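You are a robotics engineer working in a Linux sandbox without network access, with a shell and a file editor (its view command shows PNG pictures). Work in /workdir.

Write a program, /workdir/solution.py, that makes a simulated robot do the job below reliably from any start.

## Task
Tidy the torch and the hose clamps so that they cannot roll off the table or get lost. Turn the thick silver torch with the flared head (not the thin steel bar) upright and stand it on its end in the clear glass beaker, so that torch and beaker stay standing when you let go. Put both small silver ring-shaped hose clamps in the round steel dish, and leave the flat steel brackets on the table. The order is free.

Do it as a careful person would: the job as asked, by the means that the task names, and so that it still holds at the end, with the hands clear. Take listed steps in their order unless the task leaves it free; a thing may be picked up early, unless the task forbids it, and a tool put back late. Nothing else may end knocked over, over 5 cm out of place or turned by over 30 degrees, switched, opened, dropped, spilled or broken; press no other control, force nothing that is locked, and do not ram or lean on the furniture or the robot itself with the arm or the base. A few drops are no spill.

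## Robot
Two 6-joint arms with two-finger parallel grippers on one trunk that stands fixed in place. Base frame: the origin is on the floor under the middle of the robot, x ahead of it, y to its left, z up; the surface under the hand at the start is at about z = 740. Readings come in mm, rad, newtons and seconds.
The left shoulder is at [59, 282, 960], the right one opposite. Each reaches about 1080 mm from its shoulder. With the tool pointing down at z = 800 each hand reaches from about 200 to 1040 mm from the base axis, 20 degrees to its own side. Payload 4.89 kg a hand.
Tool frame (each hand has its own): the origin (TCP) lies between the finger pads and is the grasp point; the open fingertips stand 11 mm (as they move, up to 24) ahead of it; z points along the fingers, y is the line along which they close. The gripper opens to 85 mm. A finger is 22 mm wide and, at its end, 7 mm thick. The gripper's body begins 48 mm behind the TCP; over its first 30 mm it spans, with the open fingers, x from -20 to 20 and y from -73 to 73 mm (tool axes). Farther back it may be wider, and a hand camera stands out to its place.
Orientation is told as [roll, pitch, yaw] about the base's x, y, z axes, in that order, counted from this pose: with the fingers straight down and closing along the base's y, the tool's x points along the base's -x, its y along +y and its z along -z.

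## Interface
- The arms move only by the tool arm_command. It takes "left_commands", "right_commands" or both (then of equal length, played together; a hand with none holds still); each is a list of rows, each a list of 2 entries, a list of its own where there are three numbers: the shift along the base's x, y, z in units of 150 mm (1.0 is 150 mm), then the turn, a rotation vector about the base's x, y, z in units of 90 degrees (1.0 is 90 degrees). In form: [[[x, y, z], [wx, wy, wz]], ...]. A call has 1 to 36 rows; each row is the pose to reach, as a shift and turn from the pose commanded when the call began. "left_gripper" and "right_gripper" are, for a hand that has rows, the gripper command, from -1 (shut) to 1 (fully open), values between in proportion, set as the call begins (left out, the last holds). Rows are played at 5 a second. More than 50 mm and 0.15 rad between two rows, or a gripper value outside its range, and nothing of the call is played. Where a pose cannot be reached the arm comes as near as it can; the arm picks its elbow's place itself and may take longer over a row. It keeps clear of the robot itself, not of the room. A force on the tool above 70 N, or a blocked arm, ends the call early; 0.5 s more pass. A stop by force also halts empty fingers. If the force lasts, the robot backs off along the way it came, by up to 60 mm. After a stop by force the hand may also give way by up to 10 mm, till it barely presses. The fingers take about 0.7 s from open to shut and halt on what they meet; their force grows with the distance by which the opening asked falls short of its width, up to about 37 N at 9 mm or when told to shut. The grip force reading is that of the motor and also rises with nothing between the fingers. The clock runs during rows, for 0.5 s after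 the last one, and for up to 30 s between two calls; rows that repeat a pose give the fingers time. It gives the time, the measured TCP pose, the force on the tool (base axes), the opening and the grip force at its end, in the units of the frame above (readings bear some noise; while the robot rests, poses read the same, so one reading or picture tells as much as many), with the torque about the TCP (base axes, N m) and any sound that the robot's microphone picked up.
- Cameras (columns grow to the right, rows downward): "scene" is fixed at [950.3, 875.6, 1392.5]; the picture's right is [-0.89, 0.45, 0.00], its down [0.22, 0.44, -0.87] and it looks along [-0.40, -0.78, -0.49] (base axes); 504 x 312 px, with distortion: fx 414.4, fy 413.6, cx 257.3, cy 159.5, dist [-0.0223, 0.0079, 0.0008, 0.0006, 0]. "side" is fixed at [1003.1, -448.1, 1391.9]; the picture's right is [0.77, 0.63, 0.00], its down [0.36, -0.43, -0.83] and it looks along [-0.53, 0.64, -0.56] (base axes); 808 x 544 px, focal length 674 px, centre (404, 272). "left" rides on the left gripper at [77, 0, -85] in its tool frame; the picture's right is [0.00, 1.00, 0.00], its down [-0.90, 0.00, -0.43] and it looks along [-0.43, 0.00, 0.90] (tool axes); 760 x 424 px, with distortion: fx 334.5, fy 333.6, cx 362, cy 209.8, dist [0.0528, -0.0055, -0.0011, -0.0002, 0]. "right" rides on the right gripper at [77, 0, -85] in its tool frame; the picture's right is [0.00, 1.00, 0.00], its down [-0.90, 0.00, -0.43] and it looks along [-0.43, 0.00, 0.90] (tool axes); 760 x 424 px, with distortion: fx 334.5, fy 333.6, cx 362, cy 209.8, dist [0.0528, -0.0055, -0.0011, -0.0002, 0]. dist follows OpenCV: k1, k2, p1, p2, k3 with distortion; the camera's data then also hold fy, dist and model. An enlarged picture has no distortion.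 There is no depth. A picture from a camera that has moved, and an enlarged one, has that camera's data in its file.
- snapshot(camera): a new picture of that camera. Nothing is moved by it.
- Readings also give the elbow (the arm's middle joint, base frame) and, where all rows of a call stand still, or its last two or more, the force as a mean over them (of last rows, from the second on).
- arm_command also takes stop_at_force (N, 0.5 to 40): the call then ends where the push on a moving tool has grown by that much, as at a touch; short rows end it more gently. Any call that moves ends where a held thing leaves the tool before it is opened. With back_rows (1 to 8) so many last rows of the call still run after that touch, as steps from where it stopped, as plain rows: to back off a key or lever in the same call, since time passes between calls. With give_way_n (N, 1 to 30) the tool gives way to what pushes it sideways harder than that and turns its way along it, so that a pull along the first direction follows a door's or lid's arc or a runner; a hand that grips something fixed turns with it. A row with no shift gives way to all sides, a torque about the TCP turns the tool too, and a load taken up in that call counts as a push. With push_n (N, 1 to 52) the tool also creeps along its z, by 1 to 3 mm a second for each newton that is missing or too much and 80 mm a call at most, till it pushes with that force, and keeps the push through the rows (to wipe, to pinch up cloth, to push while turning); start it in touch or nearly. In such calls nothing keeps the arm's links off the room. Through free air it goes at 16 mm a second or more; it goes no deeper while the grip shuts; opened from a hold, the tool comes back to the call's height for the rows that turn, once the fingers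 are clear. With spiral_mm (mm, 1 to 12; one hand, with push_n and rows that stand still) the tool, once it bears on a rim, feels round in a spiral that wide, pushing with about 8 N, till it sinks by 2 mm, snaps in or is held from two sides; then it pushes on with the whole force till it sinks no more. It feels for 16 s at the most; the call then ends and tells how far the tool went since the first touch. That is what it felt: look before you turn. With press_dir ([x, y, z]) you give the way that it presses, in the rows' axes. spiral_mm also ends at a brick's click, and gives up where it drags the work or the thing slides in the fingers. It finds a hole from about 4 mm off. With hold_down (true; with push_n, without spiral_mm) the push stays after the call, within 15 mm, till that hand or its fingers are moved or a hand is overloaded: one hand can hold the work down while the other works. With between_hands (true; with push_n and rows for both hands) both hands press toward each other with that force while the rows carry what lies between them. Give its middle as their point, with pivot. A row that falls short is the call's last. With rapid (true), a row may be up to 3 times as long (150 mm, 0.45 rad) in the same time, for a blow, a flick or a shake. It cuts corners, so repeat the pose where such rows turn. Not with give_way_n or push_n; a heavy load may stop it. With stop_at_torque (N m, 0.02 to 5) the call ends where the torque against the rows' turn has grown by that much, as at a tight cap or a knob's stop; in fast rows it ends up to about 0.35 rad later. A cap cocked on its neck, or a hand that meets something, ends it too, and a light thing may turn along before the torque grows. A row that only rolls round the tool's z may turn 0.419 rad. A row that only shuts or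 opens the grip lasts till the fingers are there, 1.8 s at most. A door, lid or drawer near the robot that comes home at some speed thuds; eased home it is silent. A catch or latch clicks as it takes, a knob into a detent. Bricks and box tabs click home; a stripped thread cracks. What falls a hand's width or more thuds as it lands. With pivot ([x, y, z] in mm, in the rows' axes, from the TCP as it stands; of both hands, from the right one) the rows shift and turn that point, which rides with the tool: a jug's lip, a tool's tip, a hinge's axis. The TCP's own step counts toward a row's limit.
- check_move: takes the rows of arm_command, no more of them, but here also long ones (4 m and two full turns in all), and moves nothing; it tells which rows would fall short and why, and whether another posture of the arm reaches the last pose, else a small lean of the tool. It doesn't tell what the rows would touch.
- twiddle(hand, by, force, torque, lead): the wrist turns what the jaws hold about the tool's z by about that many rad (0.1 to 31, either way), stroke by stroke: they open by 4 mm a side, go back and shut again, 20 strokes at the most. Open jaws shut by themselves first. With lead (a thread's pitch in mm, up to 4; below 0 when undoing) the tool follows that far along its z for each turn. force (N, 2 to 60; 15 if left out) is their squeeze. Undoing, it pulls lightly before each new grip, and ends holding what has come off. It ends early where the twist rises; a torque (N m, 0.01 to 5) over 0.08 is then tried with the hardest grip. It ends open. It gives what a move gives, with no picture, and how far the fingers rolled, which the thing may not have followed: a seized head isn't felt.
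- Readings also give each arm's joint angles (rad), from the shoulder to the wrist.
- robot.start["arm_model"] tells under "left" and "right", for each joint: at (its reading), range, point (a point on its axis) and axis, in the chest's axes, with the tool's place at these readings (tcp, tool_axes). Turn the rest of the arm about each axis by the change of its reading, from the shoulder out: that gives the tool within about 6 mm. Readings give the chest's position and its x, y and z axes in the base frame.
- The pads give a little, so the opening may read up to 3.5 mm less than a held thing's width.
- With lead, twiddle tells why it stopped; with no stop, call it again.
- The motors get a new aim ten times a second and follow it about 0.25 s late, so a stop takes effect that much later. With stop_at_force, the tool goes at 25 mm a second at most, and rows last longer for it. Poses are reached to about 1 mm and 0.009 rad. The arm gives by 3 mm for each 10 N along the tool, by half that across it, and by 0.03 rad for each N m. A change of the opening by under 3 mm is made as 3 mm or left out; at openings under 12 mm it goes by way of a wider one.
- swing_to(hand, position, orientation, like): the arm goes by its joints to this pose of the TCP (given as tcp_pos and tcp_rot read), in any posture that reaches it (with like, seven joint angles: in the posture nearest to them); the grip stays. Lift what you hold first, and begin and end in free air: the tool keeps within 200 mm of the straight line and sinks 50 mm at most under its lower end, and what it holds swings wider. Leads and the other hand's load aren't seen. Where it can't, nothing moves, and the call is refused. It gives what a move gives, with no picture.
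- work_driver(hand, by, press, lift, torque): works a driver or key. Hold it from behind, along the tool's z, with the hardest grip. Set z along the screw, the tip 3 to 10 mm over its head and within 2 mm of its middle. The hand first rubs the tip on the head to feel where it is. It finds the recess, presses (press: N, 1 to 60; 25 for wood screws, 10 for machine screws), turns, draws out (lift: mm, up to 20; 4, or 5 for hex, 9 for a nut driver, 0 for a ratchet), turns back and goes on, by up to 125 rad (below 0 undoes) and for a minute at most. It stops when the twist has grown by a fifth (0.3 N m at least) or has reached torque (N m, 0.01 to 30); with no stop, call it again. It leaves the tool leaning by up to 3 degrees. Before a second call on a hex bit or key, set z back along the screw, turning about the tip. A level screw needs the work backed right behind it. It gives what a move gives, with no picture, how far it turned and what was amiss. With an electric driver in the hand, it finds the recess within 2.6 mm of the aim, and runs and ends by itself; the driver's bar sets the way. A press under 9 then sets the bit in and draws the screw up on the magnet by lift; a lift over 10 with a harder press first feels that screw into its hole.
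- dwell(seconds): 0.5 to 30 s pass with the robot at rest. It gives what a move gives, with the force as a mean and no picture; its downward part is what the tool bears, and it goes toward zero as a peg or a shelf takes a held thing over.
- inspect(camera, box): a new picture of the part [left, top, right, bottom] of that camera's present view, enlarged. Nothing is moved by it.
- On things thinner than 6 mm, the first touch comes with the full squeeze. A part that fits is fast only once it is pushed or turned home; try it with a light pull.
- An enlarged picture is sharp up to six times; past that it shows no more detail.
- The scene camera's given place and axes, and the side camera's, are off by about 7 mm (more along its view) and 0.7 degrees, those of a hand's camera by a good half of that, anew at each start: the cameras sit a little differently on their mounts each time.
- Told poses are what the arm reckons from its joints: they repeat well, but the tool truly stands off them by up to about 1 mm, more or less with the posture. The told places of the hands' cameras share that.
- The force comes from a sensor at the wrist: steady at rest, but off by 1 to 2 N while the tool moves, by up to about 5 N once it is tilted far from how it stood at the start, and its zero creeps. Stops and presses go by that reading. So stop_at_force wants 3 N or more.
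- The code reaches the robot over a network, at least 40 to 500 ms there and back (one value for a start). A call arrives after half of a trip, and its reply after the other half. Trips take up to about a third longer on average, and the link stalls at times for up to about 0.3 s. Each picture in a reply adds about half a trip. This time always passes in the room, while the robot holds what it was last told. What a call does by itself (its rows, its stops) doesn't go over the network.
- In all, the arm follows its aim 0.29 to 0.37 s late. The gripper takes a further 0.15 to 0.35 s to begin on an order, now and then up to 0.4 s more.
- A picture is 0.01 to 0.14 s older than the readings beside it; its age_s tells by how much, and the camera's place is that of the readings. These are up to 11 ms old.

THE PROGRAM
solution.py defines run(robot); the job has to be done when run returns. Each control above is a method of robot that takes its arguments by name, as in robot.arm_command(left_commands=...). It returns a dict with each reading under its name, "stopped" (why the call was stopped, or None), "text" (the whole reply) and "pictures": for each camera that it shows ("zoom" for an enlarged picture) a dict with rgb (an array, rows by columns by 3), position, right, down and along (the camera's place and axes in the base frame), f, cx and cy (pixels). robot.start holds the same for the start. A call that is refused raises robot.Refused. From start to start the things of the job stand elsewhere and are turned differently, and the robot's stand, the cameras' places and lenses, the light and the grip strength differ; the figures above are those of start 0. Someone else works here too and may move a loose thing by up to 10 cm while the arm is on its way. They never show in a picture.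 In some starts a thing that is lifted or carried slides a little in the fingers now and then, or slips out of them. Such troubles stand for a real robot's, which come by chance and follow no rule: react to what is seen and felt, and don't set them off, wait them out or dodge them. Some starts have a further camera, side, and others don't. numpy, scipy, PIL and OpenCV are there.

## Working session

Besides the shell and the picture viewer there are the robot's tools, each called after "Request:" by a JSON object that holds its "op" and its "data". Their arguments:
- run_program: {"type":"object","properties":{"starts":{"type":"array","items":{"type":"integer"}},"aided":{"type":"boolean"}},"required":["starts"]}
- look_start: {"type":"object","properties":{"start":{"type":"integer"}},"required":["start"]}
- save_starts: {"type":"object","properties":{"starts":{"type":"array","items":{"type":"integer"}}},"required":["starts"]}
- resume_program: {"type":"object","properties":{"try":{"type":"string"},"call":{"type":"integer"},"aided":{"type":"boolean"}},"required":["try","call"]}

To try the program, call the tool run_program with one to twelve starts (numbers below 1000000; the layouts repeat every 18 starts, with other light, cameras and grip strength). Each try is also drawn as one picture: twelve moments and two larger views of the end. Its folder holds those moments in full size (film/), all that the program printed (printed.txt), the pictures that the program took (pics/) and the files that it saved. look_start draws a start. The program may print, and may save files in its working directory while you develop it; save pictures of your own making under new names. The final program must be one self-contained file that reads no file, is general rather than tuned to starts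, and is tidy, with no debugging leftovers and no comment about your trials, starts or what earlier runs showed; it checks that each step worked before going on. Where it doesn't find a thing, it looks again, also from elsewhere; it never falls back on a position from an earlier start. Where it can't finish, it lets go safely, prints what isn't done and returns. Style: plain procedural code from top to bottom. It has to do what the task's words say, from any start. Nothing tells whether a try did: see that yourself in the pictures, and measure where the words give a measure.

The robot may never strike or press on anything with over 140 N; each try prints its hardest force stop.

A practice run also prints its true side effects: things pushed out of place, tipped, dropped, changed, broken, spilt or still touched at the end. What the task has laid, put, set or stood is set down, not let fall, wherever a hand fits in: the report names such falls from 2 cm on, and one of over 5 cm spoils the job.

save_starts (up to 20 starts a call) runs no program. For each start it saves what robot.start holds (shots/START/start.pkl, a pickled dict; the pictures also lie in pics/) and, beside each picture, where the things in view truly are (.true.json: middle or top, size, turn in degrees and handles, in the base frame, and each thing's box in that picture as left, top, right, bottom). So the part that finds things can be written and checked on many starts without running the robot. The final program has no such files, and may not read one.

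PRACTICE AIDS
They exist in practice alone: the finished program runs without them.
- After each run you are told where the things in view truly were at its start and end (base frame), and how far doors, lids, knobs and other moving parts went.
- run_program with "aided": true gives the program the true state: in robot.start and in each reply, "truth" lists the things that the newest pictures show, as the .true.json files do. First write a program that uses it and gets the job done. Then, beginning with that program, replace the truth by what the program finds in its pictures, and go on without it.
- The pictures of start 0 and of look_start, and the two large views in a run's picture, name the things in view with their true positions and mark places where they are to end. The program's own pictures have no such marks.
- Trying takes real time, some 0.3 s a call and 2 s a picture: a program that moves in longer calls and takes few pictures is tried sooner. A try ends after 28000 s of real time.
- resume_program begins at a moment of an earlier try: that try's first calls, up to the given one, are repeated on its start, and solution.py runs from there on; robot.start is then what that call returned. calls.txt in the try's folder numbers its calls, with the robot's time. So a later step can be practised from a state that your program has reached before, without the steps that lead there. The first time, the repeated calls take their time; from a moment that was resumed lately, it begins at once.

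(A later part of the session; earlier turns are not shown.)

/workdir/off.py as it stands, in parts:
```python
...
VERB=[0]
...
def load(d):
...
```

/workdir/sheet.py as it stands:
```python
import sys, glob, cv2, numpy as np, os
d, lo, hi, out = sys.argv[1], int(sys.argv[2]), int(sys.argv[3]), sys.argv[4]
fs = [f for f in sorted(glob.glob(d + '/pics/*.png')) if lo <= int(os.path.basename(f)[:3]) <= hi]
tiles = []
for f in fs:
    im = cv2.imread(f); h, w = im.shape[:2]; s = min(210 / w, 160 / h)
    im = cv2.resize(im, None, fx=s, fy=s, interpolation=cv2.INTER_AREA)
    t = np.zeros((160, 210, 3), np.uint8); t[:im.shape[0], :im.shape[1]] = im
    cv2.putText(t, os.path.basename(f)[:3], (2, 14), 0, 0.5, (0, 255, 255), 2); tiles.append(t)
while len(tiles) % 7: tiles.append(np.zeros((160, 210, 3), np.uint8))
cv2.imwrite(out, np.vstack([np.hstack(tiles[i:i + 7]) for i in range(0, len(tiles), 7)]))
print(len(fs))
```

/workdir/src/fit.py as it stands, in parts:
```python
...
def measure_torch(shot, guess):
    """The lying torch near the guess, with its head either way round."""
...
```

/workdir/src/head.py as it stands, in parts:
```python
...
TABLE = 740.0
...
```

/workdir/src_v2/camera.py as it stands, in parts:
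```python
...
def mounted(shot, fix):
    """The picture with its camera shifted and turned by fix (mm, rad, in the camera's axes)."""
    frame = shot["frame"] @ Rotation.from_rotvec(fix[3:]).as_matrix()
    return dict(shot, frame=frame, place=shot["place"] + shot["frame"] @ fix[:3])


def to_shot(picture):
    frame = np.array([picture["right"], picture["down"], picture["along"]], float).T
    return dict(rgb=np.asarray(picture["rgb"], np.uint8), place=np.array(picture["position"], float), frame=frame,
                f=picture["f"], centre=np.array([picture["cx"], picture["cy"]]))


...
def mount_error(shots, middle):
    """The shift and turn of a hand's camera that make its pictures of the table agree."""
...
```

```bash
cd /workdir; awk '{printf "%s:%s:%s ", $1,$2,substr($4,1,1)} END{print ""}' runs/014_start219811/calls.txt; python sheet.py runs/014_start219811 36 200 sheet_a.png; python sheet.py runs/013_start200000 105 300 sheet_b.png; awk 'NR>85{printf "%s:%s:%s ", $1,$2,substr($4,1,1)} END{print ""}' runs/013_start200000/calls.txt
```

```text
1:3.4:a 2:5.3:a 3:5.4:i 4:9.2:a 5:9.2:i 6:13.0:a 7:13.1:i 8:16.9:a 9:16.9:i 10:21.6:a 11:21.7:i 12:24.1:a 13:24.2:i 14:27.9:a 15:30.1:a 16:30.2:i 17:34.0:a 18:34.0:i 19:37.8:a 20:37.9:i 21:41.7:a 22:41.8:i 23:46.5:a 24:46.6:i 25:49.0:a 26:49.1:i 27:58.4:a 28:58.5:i 29:58.6:i 30:61.5:a 31:63.5:a 32:63.5:i 33:63.7:i 34:65.8:a 35:65.9:i 36:70.1:a 37:70.3:i 38:70.5:i 39:70.7:c 40:75.1:a 41:75.2:i 42:75.5:c 43:76.8:a 44:76.9:i 45:78.2:a 46:81.3:a 47:83.9:a 48:85.7:a 49:88.5:a 50:90.6:a 51:93.8:a 52:93.8:i 53:94.0:i 54:94.3:c 55:99.8:a 56:99.9:i 57:101.2:a 58:104.6:a 59:107.1:a 60:109.3:a 61:112.2:a 62:114.2:a 63:118.5:a 64:118.6:i 65:118.8:i 66:119.0:c 67:122.8:a 68:126.3:a 69:126.4:i 70:126.7:c 71:129.6:a 72:129.7:i 73:131.0:a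 74:132.3:a 75:134.4:a 76:137.0:a 77:139.7:a 78:139.8:i 79:140.0:i 80:140.3:c 81:145.4:a 82:145.5:i 83:145.8:c 84:148.5:a 85:148.6:i 86:149.9:a 87:153.2:a 88:154.9:a 89:157.9:a 90:161.2:a 91:162.8:a 92:164.0:a 93:164.9:a 94:168.2:a 95:168.3:i 96:168.5:i 97:168.8:c 98:173.6:a 99:173.6:i 100:174.9:a 101:178.3:a 102:181.0:a 103:182.7:a 104:185.7:a 105:188.0:a 106:190.6:a 107:190.7:i 108:190.8:i 109:191.1:c 110:195.6:a 111:195.7:i 112:197.0:a 113:200.3:a 114:203.1:a 115:204.4:a 116:207.6:a 117:210.3:a 118:214.9:a 119:214.9:i 120:215.1:i 121:215.4:c 122:220.4:a 123:220.4:i 124:221.7:a 125:224.9:a 126:227.6:a 127:230.4:a 128:235.1:a 129:236.3:a 130:236.3:i 131:240.0:a 132:240.0:i 133:241.4:a 134:244.0:a 135:246.6:a 136:249.2:a 137:252.0:a 138:255.9:a 139:256.0:i 140:256.1:i 141:258.3:a 142:258.3:i 143:258.5:i 144:258.7:i 145:263.0:a 146:263.1:i 147:263.3:i 148:263.6:c 149:268.7:a 150:268.8:i 151:270.1:a 152:273.2:a 153:275.8:a 154:278.5:a 155:281.4:a 156:284.4:a 157:286.1:a 158:290.3:a 159:290.4:i 160:290.5:i 161:292.6:a 162:292.7:i 163:292.8:i 164:293.0:i 165:296.5:a 166:296.6:i 167:296.8:i 168:297.0:i 169:297.2:i 170:297.4:i 171:301.5:a 172:301.6:i 173:301.8:i 174:302.1:c 175:305.2:a 176:305.3:i 177:310.6:a 178:310.7:i 179:310.9:i 180:311.2:c 181:315.2:a 182:315.2:i 183:318.7:a 184:318.8:i 185:319.0:i 186:323.1:a 187:323.1:i 188:323.3:i 189:323.6:i 190:323.8:i 191:324.0:i 192:329.3:a 193:329.4:i 194:329.6:i 195:329.9:c 196:332.6:a 197:332.7:i 198:334.0:a 199:335.4:a 200:337.5:a 201:340.1:a 202:343.0:a 203:343.1:i 204:343.3:i 205:343.6:c 206:348.9:a 207:349.0:i 208:354.3:a 209:357.0:a 210:357.1:i 211:357.2:i 212:360.7:a 213:360.8:i 214:361.0:i 215:361.5:c 216:365.2:a 217:365.3:i 218:368.6:a 219:368.6:i 220:372.1:a 221:372.2:i 222:375.3:a 223:378.2:a 224:378.3:i 225:379.9:c 226:383.4:a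 227:387.0:a 228:387.1:i 229:388.6:i 230:391.6:a 231:391.7:i 232:394.4:a 233:398.3:a 234:398.4:i 235:401.8:a 236:404.3:a 237:407.0:a 238:409.9:a 239:411.9:a 240:411.9:i 241:412.2:i 242:417.9:a 
46
56
86:162.1:a 87:162.2:i 88:165.8:a 89:165.9:i 90:167.2:a 91:169.6:a 92:172.3:a 93:174.8:a 94:177.5:a 95:181.8:a 96:181.9:i 97:182.1:i 98:184.2:a 99:184.3:i 100:184.5:i 101:184.8:i 102:188.3:a 103:191.0:a 104:191.1:i 105:191.2:i 106:193.9:a 107:194.0:i 108:194.4:i 109:197.3:a 110:197.4:i 111:200.8:a 112:204.7:a 113:208.5:a 114:208.6:i 115:213.5:a 116:213.6:i 117:216.1:a 118:218.6:a 119:222.5:a 120:226.2:a 121:228.9:a 122:229.0:i 123:229.2:i 124:231.8:a 125:231.9:i 126:232.3:i 127:235.2:a 128:235.3:i 129:238.7:a 130:242.6:a 131:246.3:a 132:246.4:i 133:251.5:a 134:251.6:i 135:254.1:a 136:256.6:a 137:260.5:a 138:264.2:a 139:266.9:a 140:267.1:i 141:267.2:i 142:269.9:a 143:269.9:i 144:270.3:i 145:273.2:a 146:273.2:i 147:276.6:a 148:280.6:a 149:284.3:a 150:284.4:i 151:288.6:a 152:292.5:a 153:295.2:a 154:295.3:i 155:295.5:i 156:298.1:a 157:298.2:i 158:298.6:i 159:301.5:a 160:301.6:i 161:305.0:a 162:308.9:a 163:312.6:a 164:312.7:i 165:317.6:a 166:317.7:i 167:320.1:a 168:322.7:a 169:326.6:a 170:330.3:a 171:333.0:a 172:333.1:i 173:333.2:i 174:335.9:a 175:335.9:i 176:336.3:i 177:339.1:a 178:339.2:i 179:342.6:a 180:346.5:a 181:350.2:a 182:350.3:i 183:355.2:a 184:355.3:i 185:358.8:a 186:358.9:i 187:362.1:a 188:365.0:a 189:367.8:a 190:369.6:a 191:373.2:a 192:375.7:a 193:378.2:a 194:381.3:a 195:385.6:a 196:389.9:a 197:392.6:a 198:392.7:i 199:392.9:i 200:395.3:a 201:395.4:i 202:395.7:i 203:396.2:c 204:400.5:a 205:404.9:a 206:404.9:i 207:408.0:a 208:408.1:i 209:411.6:a 210:411.7:i 211:414.7:a 212:417.6:a 213:417.7:i 214:419.4:c 215:423.3:a 216:427.0:a 217:427.1:i 218:428.8:i 219:431.9:a 220:431.9:i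 221:434.6:a 222:438.5:a 223:438.6:i 224:442.0:a 225:444.5:a 226:447.0:a 227:449.9:a 228:451.2:a 229:451.3:i 230:451.6:i 231:455.5:a 232:459.0:a 
```

View /workdir/sheet_a.png

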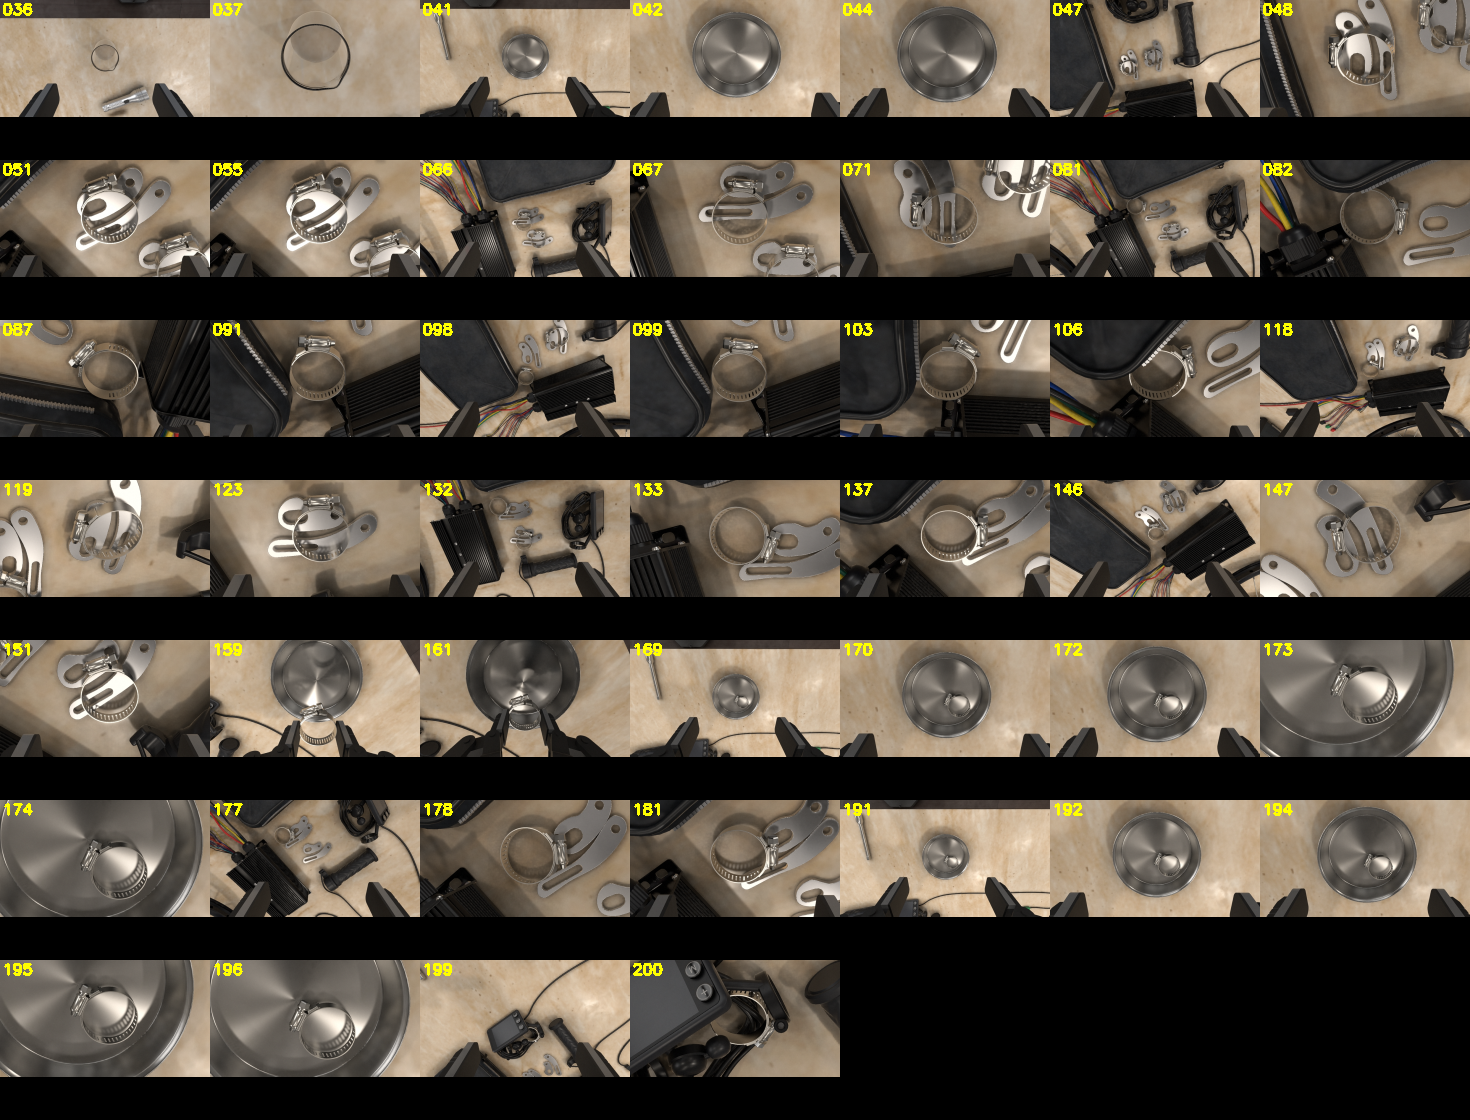

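View /workdir/sheet_b.png

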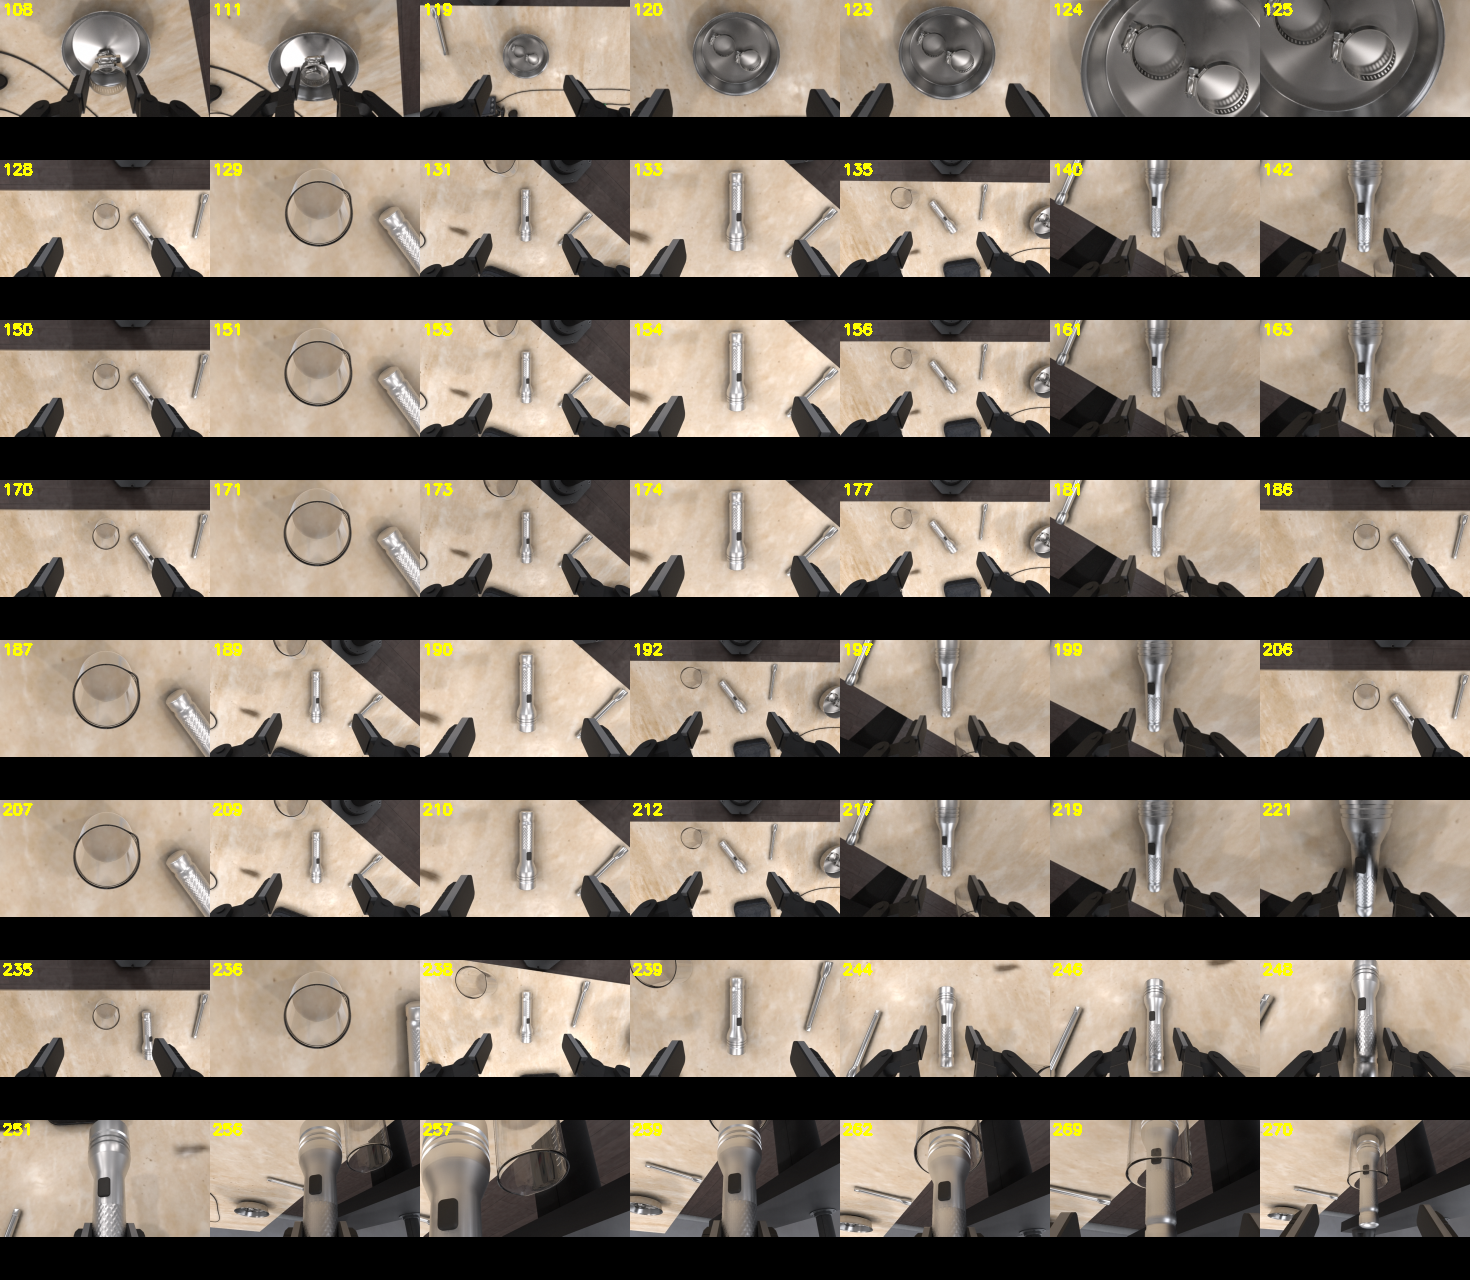

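```bash
cd /workdir; ls runs/014_start219811/pics | grep png | sed -n '48,80p' | tr '\n' ' '; python - <<'E'
import cv2, numpy as np, glob, os
d='runs/014_start219811/pics/'
fs=[f for f in sorted(glob.glob(d+'*.png')) if 199<=int(os.path.basename(f)[:3])<=245]
T=[]
for f in fs[:18]:
    im=cv2.resize(cv2.imread(f),(494,276),interpolation=cv2.INTER_AREA); cv2.putText(im,os.path.basename(f)[:3],(2,16),0,.6,(0,255,255),2); T.append(im)
while len(T)%3: T.append(T[0]*0)
cv2.imwrite('sheet_a.png',np.vstack([np.hstack(T[i:i+3]) for i in range(0,len(T),3)]))
E
cat src/fit.py
```

```text
169_zoom.png 170_zoom.png 172_zoom.png 173_zoom.png 174_zoom.png 177_zoom.png 178_zoom.png 181_zoom.png 191_zoom.png 192_zoom.png 194_zoom.png 195_zoom.png 196_zoom.png 199_zoom.png 200_zoom.png 201_zoom.png 202_zoom.png 203_zoom.png 205_zoom.png 206_zoom.png 209_zoom.png 211_zoom.png 212_zoom.png 216_zoom.png 218_zoom.png 219_zoom.png 221_zoom.png 222_zoom.png 223_zoom.png 224_zoom.png 225_zoom.png 227_zoom.png 228_zoom.png # ---------------------------------------------------------------- fitting outlines to a picture

def edge_support(shot, field, curves):
    """For curves of points in space, how well the picture's edges run along each piece; 1 at best."""
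    pixels = project(shot, curves)
    steps = np.diff(pixels, axis=-2)
    middles = pixels[..., 1:, :] - steps / 2
    seen = ndimage.map_coordinates(field, [middles[..., 1], middles[..., 0]], order=1)
    return (seen * np.exp(-2j * np.arctan2(-steps[..., 1], steps[..., 0]))).real


def best_fit(shot, outline, start, spread, pull=0.0):
    """The values near start for which outline(values) lies best on the picture's edges, and their score."""
    sharp = edge_field(shot["rgb"], 0.015)
    dice = np.random.default_rng(0)
    start, spread = np.array(start, float), np.array(spread, float)
    tries = start + spread * dice.uniform(-1, 1, (1500, len(start)))
    for blur in (3.0, 2.5, 2.0, 1.5, 1.2, 1.0, 1.0):
        field = ndimage.gaussian_filter(sharp, blur)
        scores = np.mean([edge_support(shot, field, curves).mean((1, 2)) for curves in outline(tries)], axis=0)
        order = np.argsort(pull * (((tries - start) / spread) ** 2).sum(1) - scores)
        best, score = tries[order[0]], scores[order[0]]
        elite = tries[order[:25]]
        mixes = elite[dice.integers(25, size=(3, 400))]
        jitter = spread * dice.normal(0, 0.015 * blur, mixes[0].shape)
        tries = np.r_[elite, mixes[0] + 0.4 * (mixes[1] - mixes[2]) + jitter]
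    return best, score


def torch_outline(shot, faces, alongs):
    """The two sides and the crosswise lines of torches, each given by its head's face and its way to the tail."""
    to_camera = shot["place"] - faces
    level = (to_camera * alongs).sum(1, keepdims=True)
    front = to_camera - level * alongs
    distance = np.linalg.norm(front, axis=1, keepdims=True)
    front /= distance
    frames = np.stack([alongs, front, np.cross(alongs, front)], 1)

    def on_surface(stations, angles):
        radii = np.interp(stations, *TORCH_SHAPE)
        local = np.stack(np.broadcast_arrays(stations, radii * np.cos(angles), radii * np.sin(angles)), -1)
        return faces[:, None, None] + local @ frames[:, None]

    stations = np.linspace(3, 162, 54)
    radii = np.interp(stations, *TORCH_SHAPE)
    graze = np.arccos(np.clip((radii + np.gradient(radii, stations) * (level - stations)) / distance, -1, 1))
    sides = on_surface(stations, np.stack([graze, -graze], 1))
    lines = on_surface(TORCH_LINES[:, None], np.linspace(-1.3, 1.3, 12)[None, None, :])
    return sides, lines


def lying(values):
    """Face and way to the tail of torches that lie with their middle at x, y and their head towards yaw."""
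    x, y, yaw = np.transpose(values)
    along = -np.stack([np.cos(yaw), np.sin(yaw), 0 * yaw + TORCH_SLOPE], -1)
    return np.stack([x, y, 0 * x + TABLE + 19], -1) - TORCH_LENGTH / 2 * along, along


def standing(values):
    """Face and way to the tail of torches that stand on the beaker's floor at x, y."""
    return np.c_[values, np.full(len(values), BEAKER_FLOOR)], np.tile(UP, (len(values), 1))


def in_hand(tcp, frame, values):
    """Face and way to the tail of held torches.

    Each is upright when the tool's pitch is lean; its face is then ahead, aside and drop from the TCP.
    """
    lean, ahead, aside, drop = np.transpose(values)
    upright = frame @ np.swapaxes(axes(np.c_[np.zeros((len(lean), 4)), lean]), 1, 2)
    return tcp + np.einsum("nij,jn->ni", upright, [ahead, aside, -drop]), upright[:, :, 2]


def fit_rims(shot, rims, guess, spread):
    """The common centre of level circles (radius, height), and its score over their part in the picture."""
    def outline(centres):
        return [curves for radius, height in rims for curves in rim_outline(centres, radius, height)]

    centre, score = best_fit(shot, outline, guess[:2], [spread, spread])
    pixels = project(shot, outline(centre[None]))
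    shown = ((pixels > 0) & (pixels < shot["rgb"].shape[1::-1])).all(-1).mean()
    return centre, score / max(shown, 0.6)


def rim_outline(centres, radius, height):
    rim = radius * np.array([heading(angle) for angle in np.linspace(0, 2 * np.pi, 73)])
    return [np.c_[centres, np.full(len(centres), height)][:, None, None] + rim]


def housing_of(shot, centre):
    """The direction of a clamp's screw housing, which shows as a knot of edges beside the band, and its score."""
    view, inside = top_view(shot, centre[2] - 3, centre[:2] - 36, centre[:2] + 36, 0.3)
    busy = abs(edge_field(view, 0.05)) * inside
    x, y = 0.3 * np.mgrid[:len(busy), :busy.shape[1]] - 36
    angles, scores = np.radians(np.arange(0, 360, 4)), []
    for angle in angles:
        out, aside = x * np.cos(angle) + y * np.sin(angle), y * np.cos(angle) - x * np.sin(angle)
        scores.append(busy[(abs(out - 25) < 3.5) & (abs(aside) < 12)].mean())
    return angles[np.argmax(scores)], max(scores)


def measure_clamp(shot, guess):
    centre, score = fit_rims(shot, [(RIMS["clamp"][0], guess[2])], guess, 8)
    centre = np.r_[centre, guess[2]]
    direction, housing = housing_of(shot, centre)
    around = top_view(shot, centre[2], centre[:2] - 21, centre[:2] + 21, 1.0)[0]
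    light = np.median(against_wood(shot, around)[0])
    DBG("clamp", centre, direction, "rim", score, "housing", housing, "light", light)
    shiny = light > 0.3 or guess[2] > DISH_FLOOR + 6
    return np.r_[centre, direction], score if housing > 0.35 and shiny else 0


def measure_dish(shot, guess):
    radius, height, _ = RIMS["dish"]
    centre, score = fit_rims(shot, [(radius, height), (70, height), (62.5, DISH_FLOOR + 1)], guess, 16)
    DBG("dish", centre, score)
    return np.r_[centre, height, 0], score


def measure_beaker(shot, guess):
    radius, height, _ = RIMS["beaker"]
    centre, score = fit_rims(shot, [(radius, height)], guess, 10)
    DBG("beaker", centre, score)
    return np.r_[centre, height, 0], score


def measure_torch(shot, guess):
    """The lying torch near the guess, with its head either way round."""
    along = heading(guess[3])
    steps = np.array([along, np.cross(UP, along), UP])
    fits = []
    for yaw in (guess[3], guess[3] + np.pi):
        start = np.r_[guess[:2], yaw]
        change, score = best_fit(shot, lambda tries: torch_outline(shot, *lying(start + tries @ steps)),
                                 [0, 0, 0], [34, 8, 0.16])
        fits.append((score, *(start + change @ steps)))
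    score, x, y, yaw = max(fits)
    DBG("torch", fits)
    return np.array([x, y, guess[2], wrap(yaw)]), score if score > min(fits)[0] + 0.08 else 0


# For each kind of thing: how much of the picture is enlarged, how it is measured, and the score that it needs.
MEASURES = {"clamp": (42, measure_clamp, 0.6), "clamp in dish": (42, measure_clamp, 0.6),
            "dish": (100, measure_dish, 0.52), "beaker": (60, measure_beaker, 0.68),
            "torch": (125, measure_torch, 0.3)}
```

View /workdir/sheet_a.png

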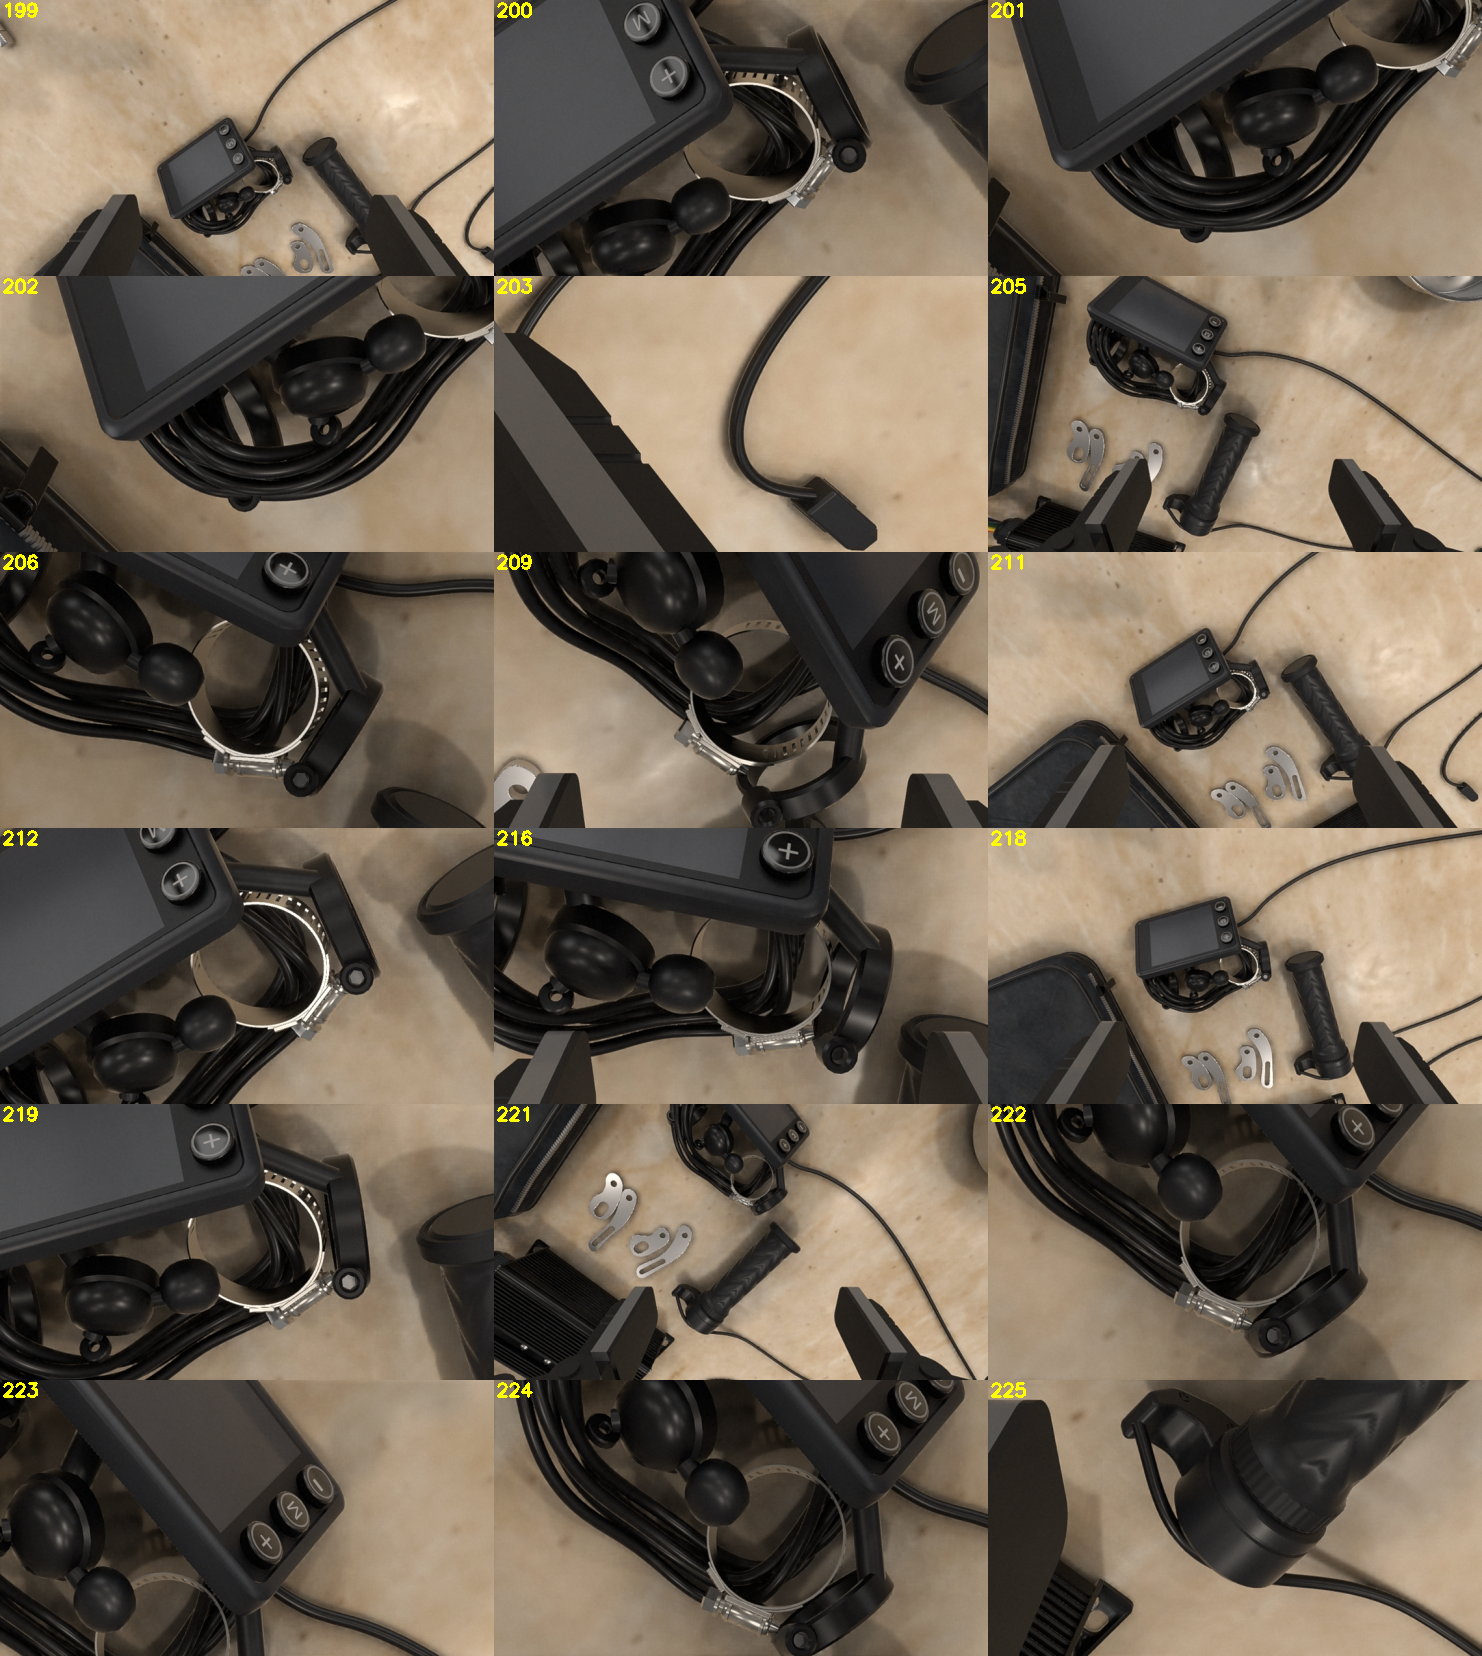

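```bash
cd /workdir; cat src/camera.py src/circles.py; cat off.py
```

```text
# ---------------------------------------------------------------- pictures

def mounted(shot, fix):
    """The picture with its camera shifted and turned by fix (mm, rad, in the camera's axes)."""
    frame = shot["frame"] @ Rotation.from_rotvec(fix[3:]).as_matrix()
    return dict(shot, frame=frame, place=shot["place"] + shot["frame"] @ fix[:3])


def to_shot(picture):
    frame = np.array([picture["right"], picture["down"], picture["along"]], float).T
    return dict(rgb=np.asarray(picture["rgb"], np.uint8), place=np.array(picture["position"], float), frame=frame,
                f=picture["f"], centre=np.array([picture["cx"], picture["cy"]]))


def learn_camera(hand, picture):
    shot, (tcp, frame) = to_shot(picture), tool(hand)
    cameras[hand] = dict(shot, place=(shot["place"] - tcp) @ frame, frame=frame.T @ shot["frame"], fix=np.zeros(6))


def view_pose(hand, target, yaw, pitch, distance):
    """The pose from which the hand's camera looks at the target from this distance."""
    camera = cameras[hand]
    ahead = camera["place"] + distance * camera["frame"][:, 2]
    return np.r_[np.asarray(target[:3]) - axes([0, 0, 0, yaw, pitch]) @ ahead, yaw, pitch]


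def take_picture(robot, hand, target=None, half=None):
    """A picture from the hand's camera: all of it, or what lies within half of the target."""
    camera, (tcp, frame) = cameras[hand], tool(hand)
    whole = np.array(camera["rgb"].shape[1::-1])
    corner, size = np.zeros(2), whole
    if target is not None:
        point = (target[:3] - tcp) @ frame
        depth = max((point - camera["place"]) @ camera["frame"][:, 2], 1)
        size = whole * np.clip(2 * half * camera["f"] / depth / whole[1], 1 / 6, 1)
        corner = np.clip(project(camera, point) - size / 2, 0, whole - size)
    reply = robot.inspect(camera=hand, box=[int(round(edge)) for edge in (*corner, *(corner + size))])
    DBG_pic(hand, reply, target)
    return mounted(to_shot(reply["pictures"]["zoom"]), camera["fix"])


def project(shot, points):
    local = (np.asarray(points) - shot["place"]) @ shot["frame"]
    return shot["f"] * local[..., :2] / np.maximum(local[..., 2:], 1.0) + shot["centre"]


def cast(shot, pixels, height):
    """Where the rays through the pixels meet the level plane at this height."""
    flat = (np.asarray(pixels, float) - shot["centre"]) / shot["f"]
    rays = np.concatenate([flat, np.ones_like(flat[..., :1])], -1) @ shot["frame"].T
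    return shot["place"] + rays * (height - shot["place"][2]) / np.minimum(rays[..., 2:], -0.05)


def top_view(shot, height, low, high, cell):
    """The picture redrawn on a level plane: rows run along x and columns along y, from low to high."""
    xs, ys = np.arange(low[0], high[0], cell), np.arange(low[1], high[1], cell)
    grid = np.stack(np.broadcast_arrays(xs[:, None], ys[None, :], height), -1)
    pixels = project(shot, grid).astype(np.float32)
    rgb = shot["rgb"].astype(np.float32)
    shrink = cell * shot["f"] / np.linalg.norm(grid[len(xs) // 2, len(ys) // 2] - shot["place"])
    if shrink > 1.3:
        rgb = cv2.GaussianBlur(rgb, (0, 0), 0.4 * shrink)
    view = cv2.remap(rgb, pixels, None, cv2.INTER_LINEAR, borderMode=cv2.BORDER_REPLICATE)
    inside = ((pixels > 2) & (pixels < np.array(rgb.shape[1::-1]) - 3)).all(-1)
    return view, inside


def log_grey(rgb):
    return np.log(rgb.astype(np.float32).mean(-1) + 12)


def warmth(rgb):
    """How much redder than blue: high on the wood, near zero on steel and on black things."""
    rgb = rgb.astype(np.float32)
    return np.log((rgb[..., 0] + 12) / (rgb[..., 2] + 12))


def against_wood(shot, rgb):
    """Brightness and warmth of these colours, as shares of the wood's in this picture."""
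    pixels = shot["rgb"][::3, ::3].reshape(-1, 3)
    grey, warm = log_grey(pixels), warmth(pixels)
    bright = grey > np.percentile(grey, 85) - 0.5
    wood = np.median(pixels[bright & (warm >= np.median(warm[bright]))], axis=0)
    return rgb.mean(-1) / max(wood.mean(), 1), warmth(rgb) / max(warmth(wood), 0.1)


def grain_matches(first, second, middle):
    """Pixel pairs at which two pictures show the same spot of the wood's grain."""
    low, half, reach = np.array(middle[:2]) - 300, 16, 22
    grains, woods = [], []
    for shot in (first, second):
        view, inside = top_view(shot, TABLE, low, low + 600, 1.0)
        grey = log_grey(view)
        grains.append(cv2.GaussianBlur(grey, (0, 0), 1.2) - cv2.GaussianBlur(grey, (0, 0), 5))
        wood = inside & (grey > np.percentile(grey[inside], 80) - 0.6) & (abs(grains[-1]) < 0.2)
        woods.append(ndimage.minimum_filter(wood, 2 * half + 7))
    spots = []
    for i in range(half + reach, 600 - half - reach, 18):
        for j in range(half + reach, 600 - half - reach, 18):
            if not (woods[0][i, j] and woods[1][i, j]):
                continue
            wide = half + reach
            fit = cv2.matchTemplate(grains[1][i - wide:i + wide + 1, j - wide:j + wide + 1],
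                                    grains[0][i - half:i + half + 1, j - half:j + half + 1], cv2.TM_CCOEFF_NORMED)
            if fit.max() > 0.65:
                spots.append([[i, j], [i, j] + peak_of(fit) - reach])
    spots = np.reshape(spots, (-1, 2, 2)) + low
    spots = np.concatenate([spots, np.full((len(spots), 2, 1), TABLE)], -1)
    return project(first, spots[:, 0]), project(second, spots[:, 1])


def peak_of(scores):
    """Row and column of the highest score, to a fraction of a cell."""
    i, j = np.unravel_index(np.argmax(scores), scores.shape)
    peak = np.array([i, j], float)
    if 0 < i < scores.shape[0] - 1 and 0 < j < scores.shape[1] - 1:
        for axis, (a, b, c) in enumerate((scores[i - 1:i + 2, j], scores[i, j - 1:j + 2])):
            peak[axis] += 0.5 * (a - c) / min(a - 2 * b + c, -1e-9)
    return peak


def mount_error(shots, middle):
    """The shift and turn of a hand's camera that make its pictures of the table agree."""
    pairs = [(a, b, *grain_matches(a, b, middle)) for n, a in enumerate(shots) for b in shots[:n]]
    DBG("matches", [len(p[2]) for p in pairs])
    spread = np.array([5, 5, 6, 0.01, 0.01, 0.01])

    def misfit(scaled):
        fix = scaled * spread
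        gaps = [cast(mounted(a, fix), at_a, TABLE) - cast(mounted(b, fix), at_b, TABLE) for a, b, at_a, at_b in pairs]
        return np.r_[np.concatenate(gaps)[:, :2].ravel(), scaled]

    scaled = np.zeros(6)
    for tolerance in (4, 0.8):
        scaled = optimize.least_squares(misfit, scaled, loss="cauchy", f_scale=tolerance).x
    DBG('mount', scaled * spread * [1, 1, 1, 57, 57, 57], np.median(abs(misfit(scaled))))
    return scaled * spread


# ---------------------------------------------------------------- guessing where things are

def edge_field(rgb, faint):
    """Edges as complex numbers: twice their direction, and a size that levels off above faint."""
    logs = cv2.GaussianBlur(np.log(rgb.astype(np.float32) + 12), (0, 0), 0.8)
    slopes = (cv2.Sobel(logs, -1, 0, 1) + 1j * cv2.Sobel(logs, -1, 1, 0)) / 8
    squares = (slopes ** 2).mean(-1)
    return squares / (abs(squares) + faint ** 2)


def circle_scores(field, radius):
    """For each cell, how well edges run along the circle of this radius (in cells) around it; 1 at best."""
    reach = int(radius + 4)
    rows, columns = np.mgrid[-reach:reach + 1, -reach:reach + 1]
    weight = np.exp(-0.5 * ((np.hypot(rows, columns) - radius) / 0.9) ** 2)
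    pattern = weight * np.exp(-2j * np.arctan2(columns, rows)) / weight.sum()
    return signal.fftconvolve(field, pattern.astype(np.complex64), "same").real


def footprint(shot, height):
    """Corners of the part of the work area that the picture may show on a level plane."""
    rows, columns = shot["rgb"].shape[:2]
    corners = cast(shot, [[0, 0], [columns, 0], [0, rows], [columns, rows]], height)[:, :2]
    return np.maximum(corners.min(0), AREA[0]), np.minimum(corners.max(0), AREA[1])


def peaks_in(scores, least, apart):
    cells = np.argwhere((scores > least) & (scores == ndimage.maximum_filter(scores, apart)))
    return sorted(map(tuple, cells), key=lambda cell: -scores[cell])[:8]


def round_guesses(shot, kind):
    """Scores and places of level circles like the rim of this kind of thing."""
    radius, height, cell = RIMS[kind]
    low, high = footprint(shot, height)
    view, inside = top_view(shot, height, low, high, cell)
    scores = circle_scores(edge_field(view, 0.025) * inside, radius / cell)
    if kind == "clamp":
        scores *= cv2.blur(against_wood(shot, view)[0], (int(radius / cell),) * 2) > 0.25
    peaks = peaks_in(scores, 0.35, int(radius / cell))
    return [(scores[at], np.r_[low + cell * np.array(at), height, 0]) for at in peaks]


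def torch_guesses(shot):
    """Scores, places and directions of long strips of steel."""
    low, high = footprint(shot, TABLE + 20)
    view, inside = top_view(shot, TABLE + 20, low, high, 2.0)
    light, warm = against_wood(shot, view)
    busy = cv2.blur(abs(edge_field(view, 0.04)), (5, 5))
    steel = np.clip(1.3 - 1.3 * warm, 0, 1) * (light > 0.45) * np.minimum(2.5 * busy, 1) * inside
    no_wood = ((warm < 0.5) | (light < 0.4)) * 0.8 * inside
    x, y = 2.0 * np.mgrid[-45:46, -45:46]
    yaws, scores = np.arange(0, np.pi, np.pi / 24), []
    for yaw in yaws:
        along, across = abs(x * np.cos(yaw) + y * np.sin(yaw)), abs(y * np.cos(yaw) - x * np.sin(yaw))
        core, flanks = (along < 80) & (across < 10), (along < 80) & (across > 20) & (across < 32)
        scores.append(signal.fftconvolve(steel, core / core.sum(), "same")
                      - signal.fftconvolve(no_wood, flanks / flanks.sum(), "same"))
    best, turn = np.max(scores, 0), np.argmax(scores, 0)
    peaks = peaks_in(best, 0.4, 45)
    return [(best[at], np.r_[low + 2.0 * np.array(at), TABLE + 20, yaws[turn[at]]]) for at in peaks]


def height_of(kind):
    return RIMS[kind][1] if kind in RIMS else TABLE + 20


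def guesses_in(shot, kind):
    low, high = footprint(shot, height_of(kind))
    if (high - low).min() < 40:
        return []
    return torch_guesses(shot) if kind == "torch" else round_guesses(shot, kind)


import json,glob,os,re,sys,time,numpy as np,cv2
src=''.join(open(f'/workdir/src/{n}.py').read()+'\n' for n in('head','motion','camera','circles','fit','search','job'))
VERB=[0]
def DBG(*a):
    if VERB[0]:print(*[np.round(x,2).tolist() if isinstance(x,(np.ndarray,float,np.floating)) else x for x in a])
exec(src)
def load(d):
    d='/workdir/runs/'+d
    fs=sorted(glob.glob(d+'/pics/*_zoom.png'),key=lambda f:int(os.path.basename(f).split('_')[0]))
    out=[];fix={};last={}
    for line in open(d+'/dbg.txt'):
        w=line.split()
        if w[1]=='mv':
            g=re.findall(r'\[[^\]]*\]',line);last[w[2]]=(np.array(eval(g[0])),np.array(eval(g[1])))
        if w[1]=='pic':
            f=fs[int(w[2])-1];out.append(dict(n=int(w[2]),t=float(w[0]),hand=w[3],file=f,pose=last.get(w[3]),line=line,after=[]));h=w[3]
        elif w[1]=='mount': fix[h]=np.array(eval(re.findall(r'\[[^\]]*\]',line)[0]))/[1,1,1,57,57,57]
        elif out and w[1] not in('mv','go'):out[-1]['after'].append(line)
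    for o in out:o['fix']=fix[o['hand']]
    return out
def shot(o):
    p=json.load(open(o['file'][:-4]+'.json'));p['rgb']=cv2.imread(o['file'])[:,:,::-1].copy()
    return mounted(to_shot(p),o['fix'])
def tool_of(o):
    p=json.load(open(o['file'][:-4]+'.json'));C=np.array([p['right'],p['down'],p['along']]).T
    a=np.arctan2(.4305,.9026);M=np.array([[0,1,0],[-np.cos(a),0,-np.sin(a)],[-np.sin(a),0,np.cos(a)]]).T
    return o['pose'][1],C@M.T
def draw(s,curves):
    im=s['rgb'].copy()
    for cs in curves:
        for c in cs[0]:
            for p in project(s,c): cv2.circle(im,(int(p[0]*16),int(p[1]*16)),14,(255,0,0),-1,cv2.LINE_AA,4)
    return cv2.resize(im,(760,422))
```

```bash
cd /workdir; echo "openings at slips:"; grep -h 'left the tool' runs/*/dbg.txt | grep -o ' o [-0-9.]* .\{0,60\}' | sort | uniq -c | sort -k3 -n | tail -8; echo "room of clamp grips:"; grep -h ' clamp grip ' runs/00[6-9]*/dbg.txt runs/01*/dbg.txt | awk '{printf "%.0f\n",$NF}' | sort -n | uniq -c | tr '\n' ';'; echo; ls -d runs/*/dbg.txt | cut -d/ -f2 | cut -d_ -f1 | uniq -c | tr '\n' ';'
cat > t_stay.py <<'E'
from off import *
d='/workdir/runs/013_start200000/pics/'
def raw(n):
    p=json.load(open(d+f'{n:03d}_zoom.json'));p['rgb']=cv2.imread(d+f'{n:03d}_zoom.png')[:,:,::-1].copy();return to_shot(p)
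ns=sorted(int(os.path.basename(f)[:3]) for f in glob.glob(d+'*_zoom.png'))
fix=mount_error([raw(n) for n in ns[:4]],np.array([540,330,TABLE]))
VERB[0]=1
for n in (140,142,161,163,181,197,199,217,219,221):
    s=mounted(raw(n),fix); print(n,end=' '); measure_torch(s,np.array([494,-77,760,np.radians(37)]))
E
python t_stay.py
```

```text
openings at slips:
      2  o 0.0 stopped in row 9 (left hand): the held thing left the tool; 
      1  o 2.0 stopped in row 6 (left hand): the held thing left the tool; 
      1  o 5.2 stopped in row 6 (left hand): the held thing left the tool; 
      1  o 10.8 stopped in row 5 (left hand): the held thing left the tool; 
      1  o 14.8 stopped in row 6 (left hand): the held thing left the tool; 
      1  o 18.3 stopped in row 6 (left hand): the held thing left the tool; 
      1  o 23.5 stopped in row 10 (left hand): the held thing left the tool;
      1  o 27.4 stopped in row 7 (left hand): the held thing left the tool; 
room of clamp grips:
      2 -11;      1 -10;      2 -9;      1 -6;      1 0;      6 5;     22 6;     25 7;     12 8;     10 9;      4 10;      3 11;      1 12;      1 13;      1 14;
      3 005;      9 006;      9 007;     12 008;      4 009;      4 011;      1 012;140 torch [(np.float64(0.31952169003184344), np.float64(493.0692396842415), np.float64(-77.84845614695355), np.float64(0.6559195408403907)), (np.float64(0.23409454428392565), np.float64(478.83671018429624), np.float64(-90.80490524690522), np.float64(3.6720661038127598))]
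142 torch [(np.float64(0.35035072593955185), np.float64(492.74164157177796), np.float64(-78.0555798524947), np.float64(0.6550015916232386)), (np.float64(0.23087070329251352), np.float64(464.44372855621987), np.float64(-99.52625255176824), np.float64(3.7874619213279126))]
161 torch [(np.float64(0.31703502036626213), np.float64(493.15397622926184), np.float64(-78.13813993429036), np.float64(0.65616311994572)), (np.float64(0.2351994196157259), np.float64(486.65087038634846), np.float64(-83.51012694633653), np.float64(3.791160092600881))]
163 torch [(np.float64(0.31990706422796256), np.float64(492.8140871585458), np.float64(-78.24000109555078), np.float64(0.6556293306371409)), (np.float64(0.2383120383338554), np.float64(463.3663390653298), np.float64(-100.464277822125), np.float64(3.7890070361273067))]
181 torch [(np.float64(0.3223751358874367), np.float64(493.0370476234211), np.float64(-77.88800759478566), np.float64(0.655933338939605)), (np.float64(0.24819646742379642), np.float64(486.2815708202366), np.float64(-82.61003595282784), np.float64(3.810575920076556))]
197 torch [(np.float64(0.312622324452942), np.float64(493.05274498464024), np.float64(-77.93244696276642), np.float64(0.6543494610304286)), (np.float64(0.24139352042448892), np.float64(481.73399901999653), np.float64(-86.43466276496221), np.float64(3.8111847073604244))]
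199 torch [(np.float64(0.3300067359900586), np.float64(492.80942456959315), np.float64(-78.18581042930239), np.float64(0.6566313712896409)), (np.float64(0.23208956720615978), np.float64(464.0535803746997), np.float64(-100.40723770239023), np.float64(3.801271468371385))]
217 torch [(np.float64(0.3273176380526742), np.float64(493.1238849129252), np.float64(-77.90866922512781), np.float64(0.6544248709174338)), (np.float64(0.23479399776189974), np.float64(491.1552216404887), np.float64(-82.02590518986227), np.float64(3.774994877272555))]
219 torch [(np.float64(0.3437141452964165), np.float64(492.69030232996204), np.float64(-78.18346827139874), np.float64(0.654987586226401)), (np.float64(0.2840754924768793), np.float64(448.45981017132266), np.float64(-111.27019717865394), np.float64(3.7829587344137225))]
221 torch [(np.float64(0.3554948409338588), np.float64(492.6840205691101), np.float64(-78.12994269247321), np.float64(0.6556644801278205)), (np.float64(0.19043065221216215), np.float64(483.29627848293427), np.float64(-74.43014466523572), np.float64(3.7648482798576235))]
```

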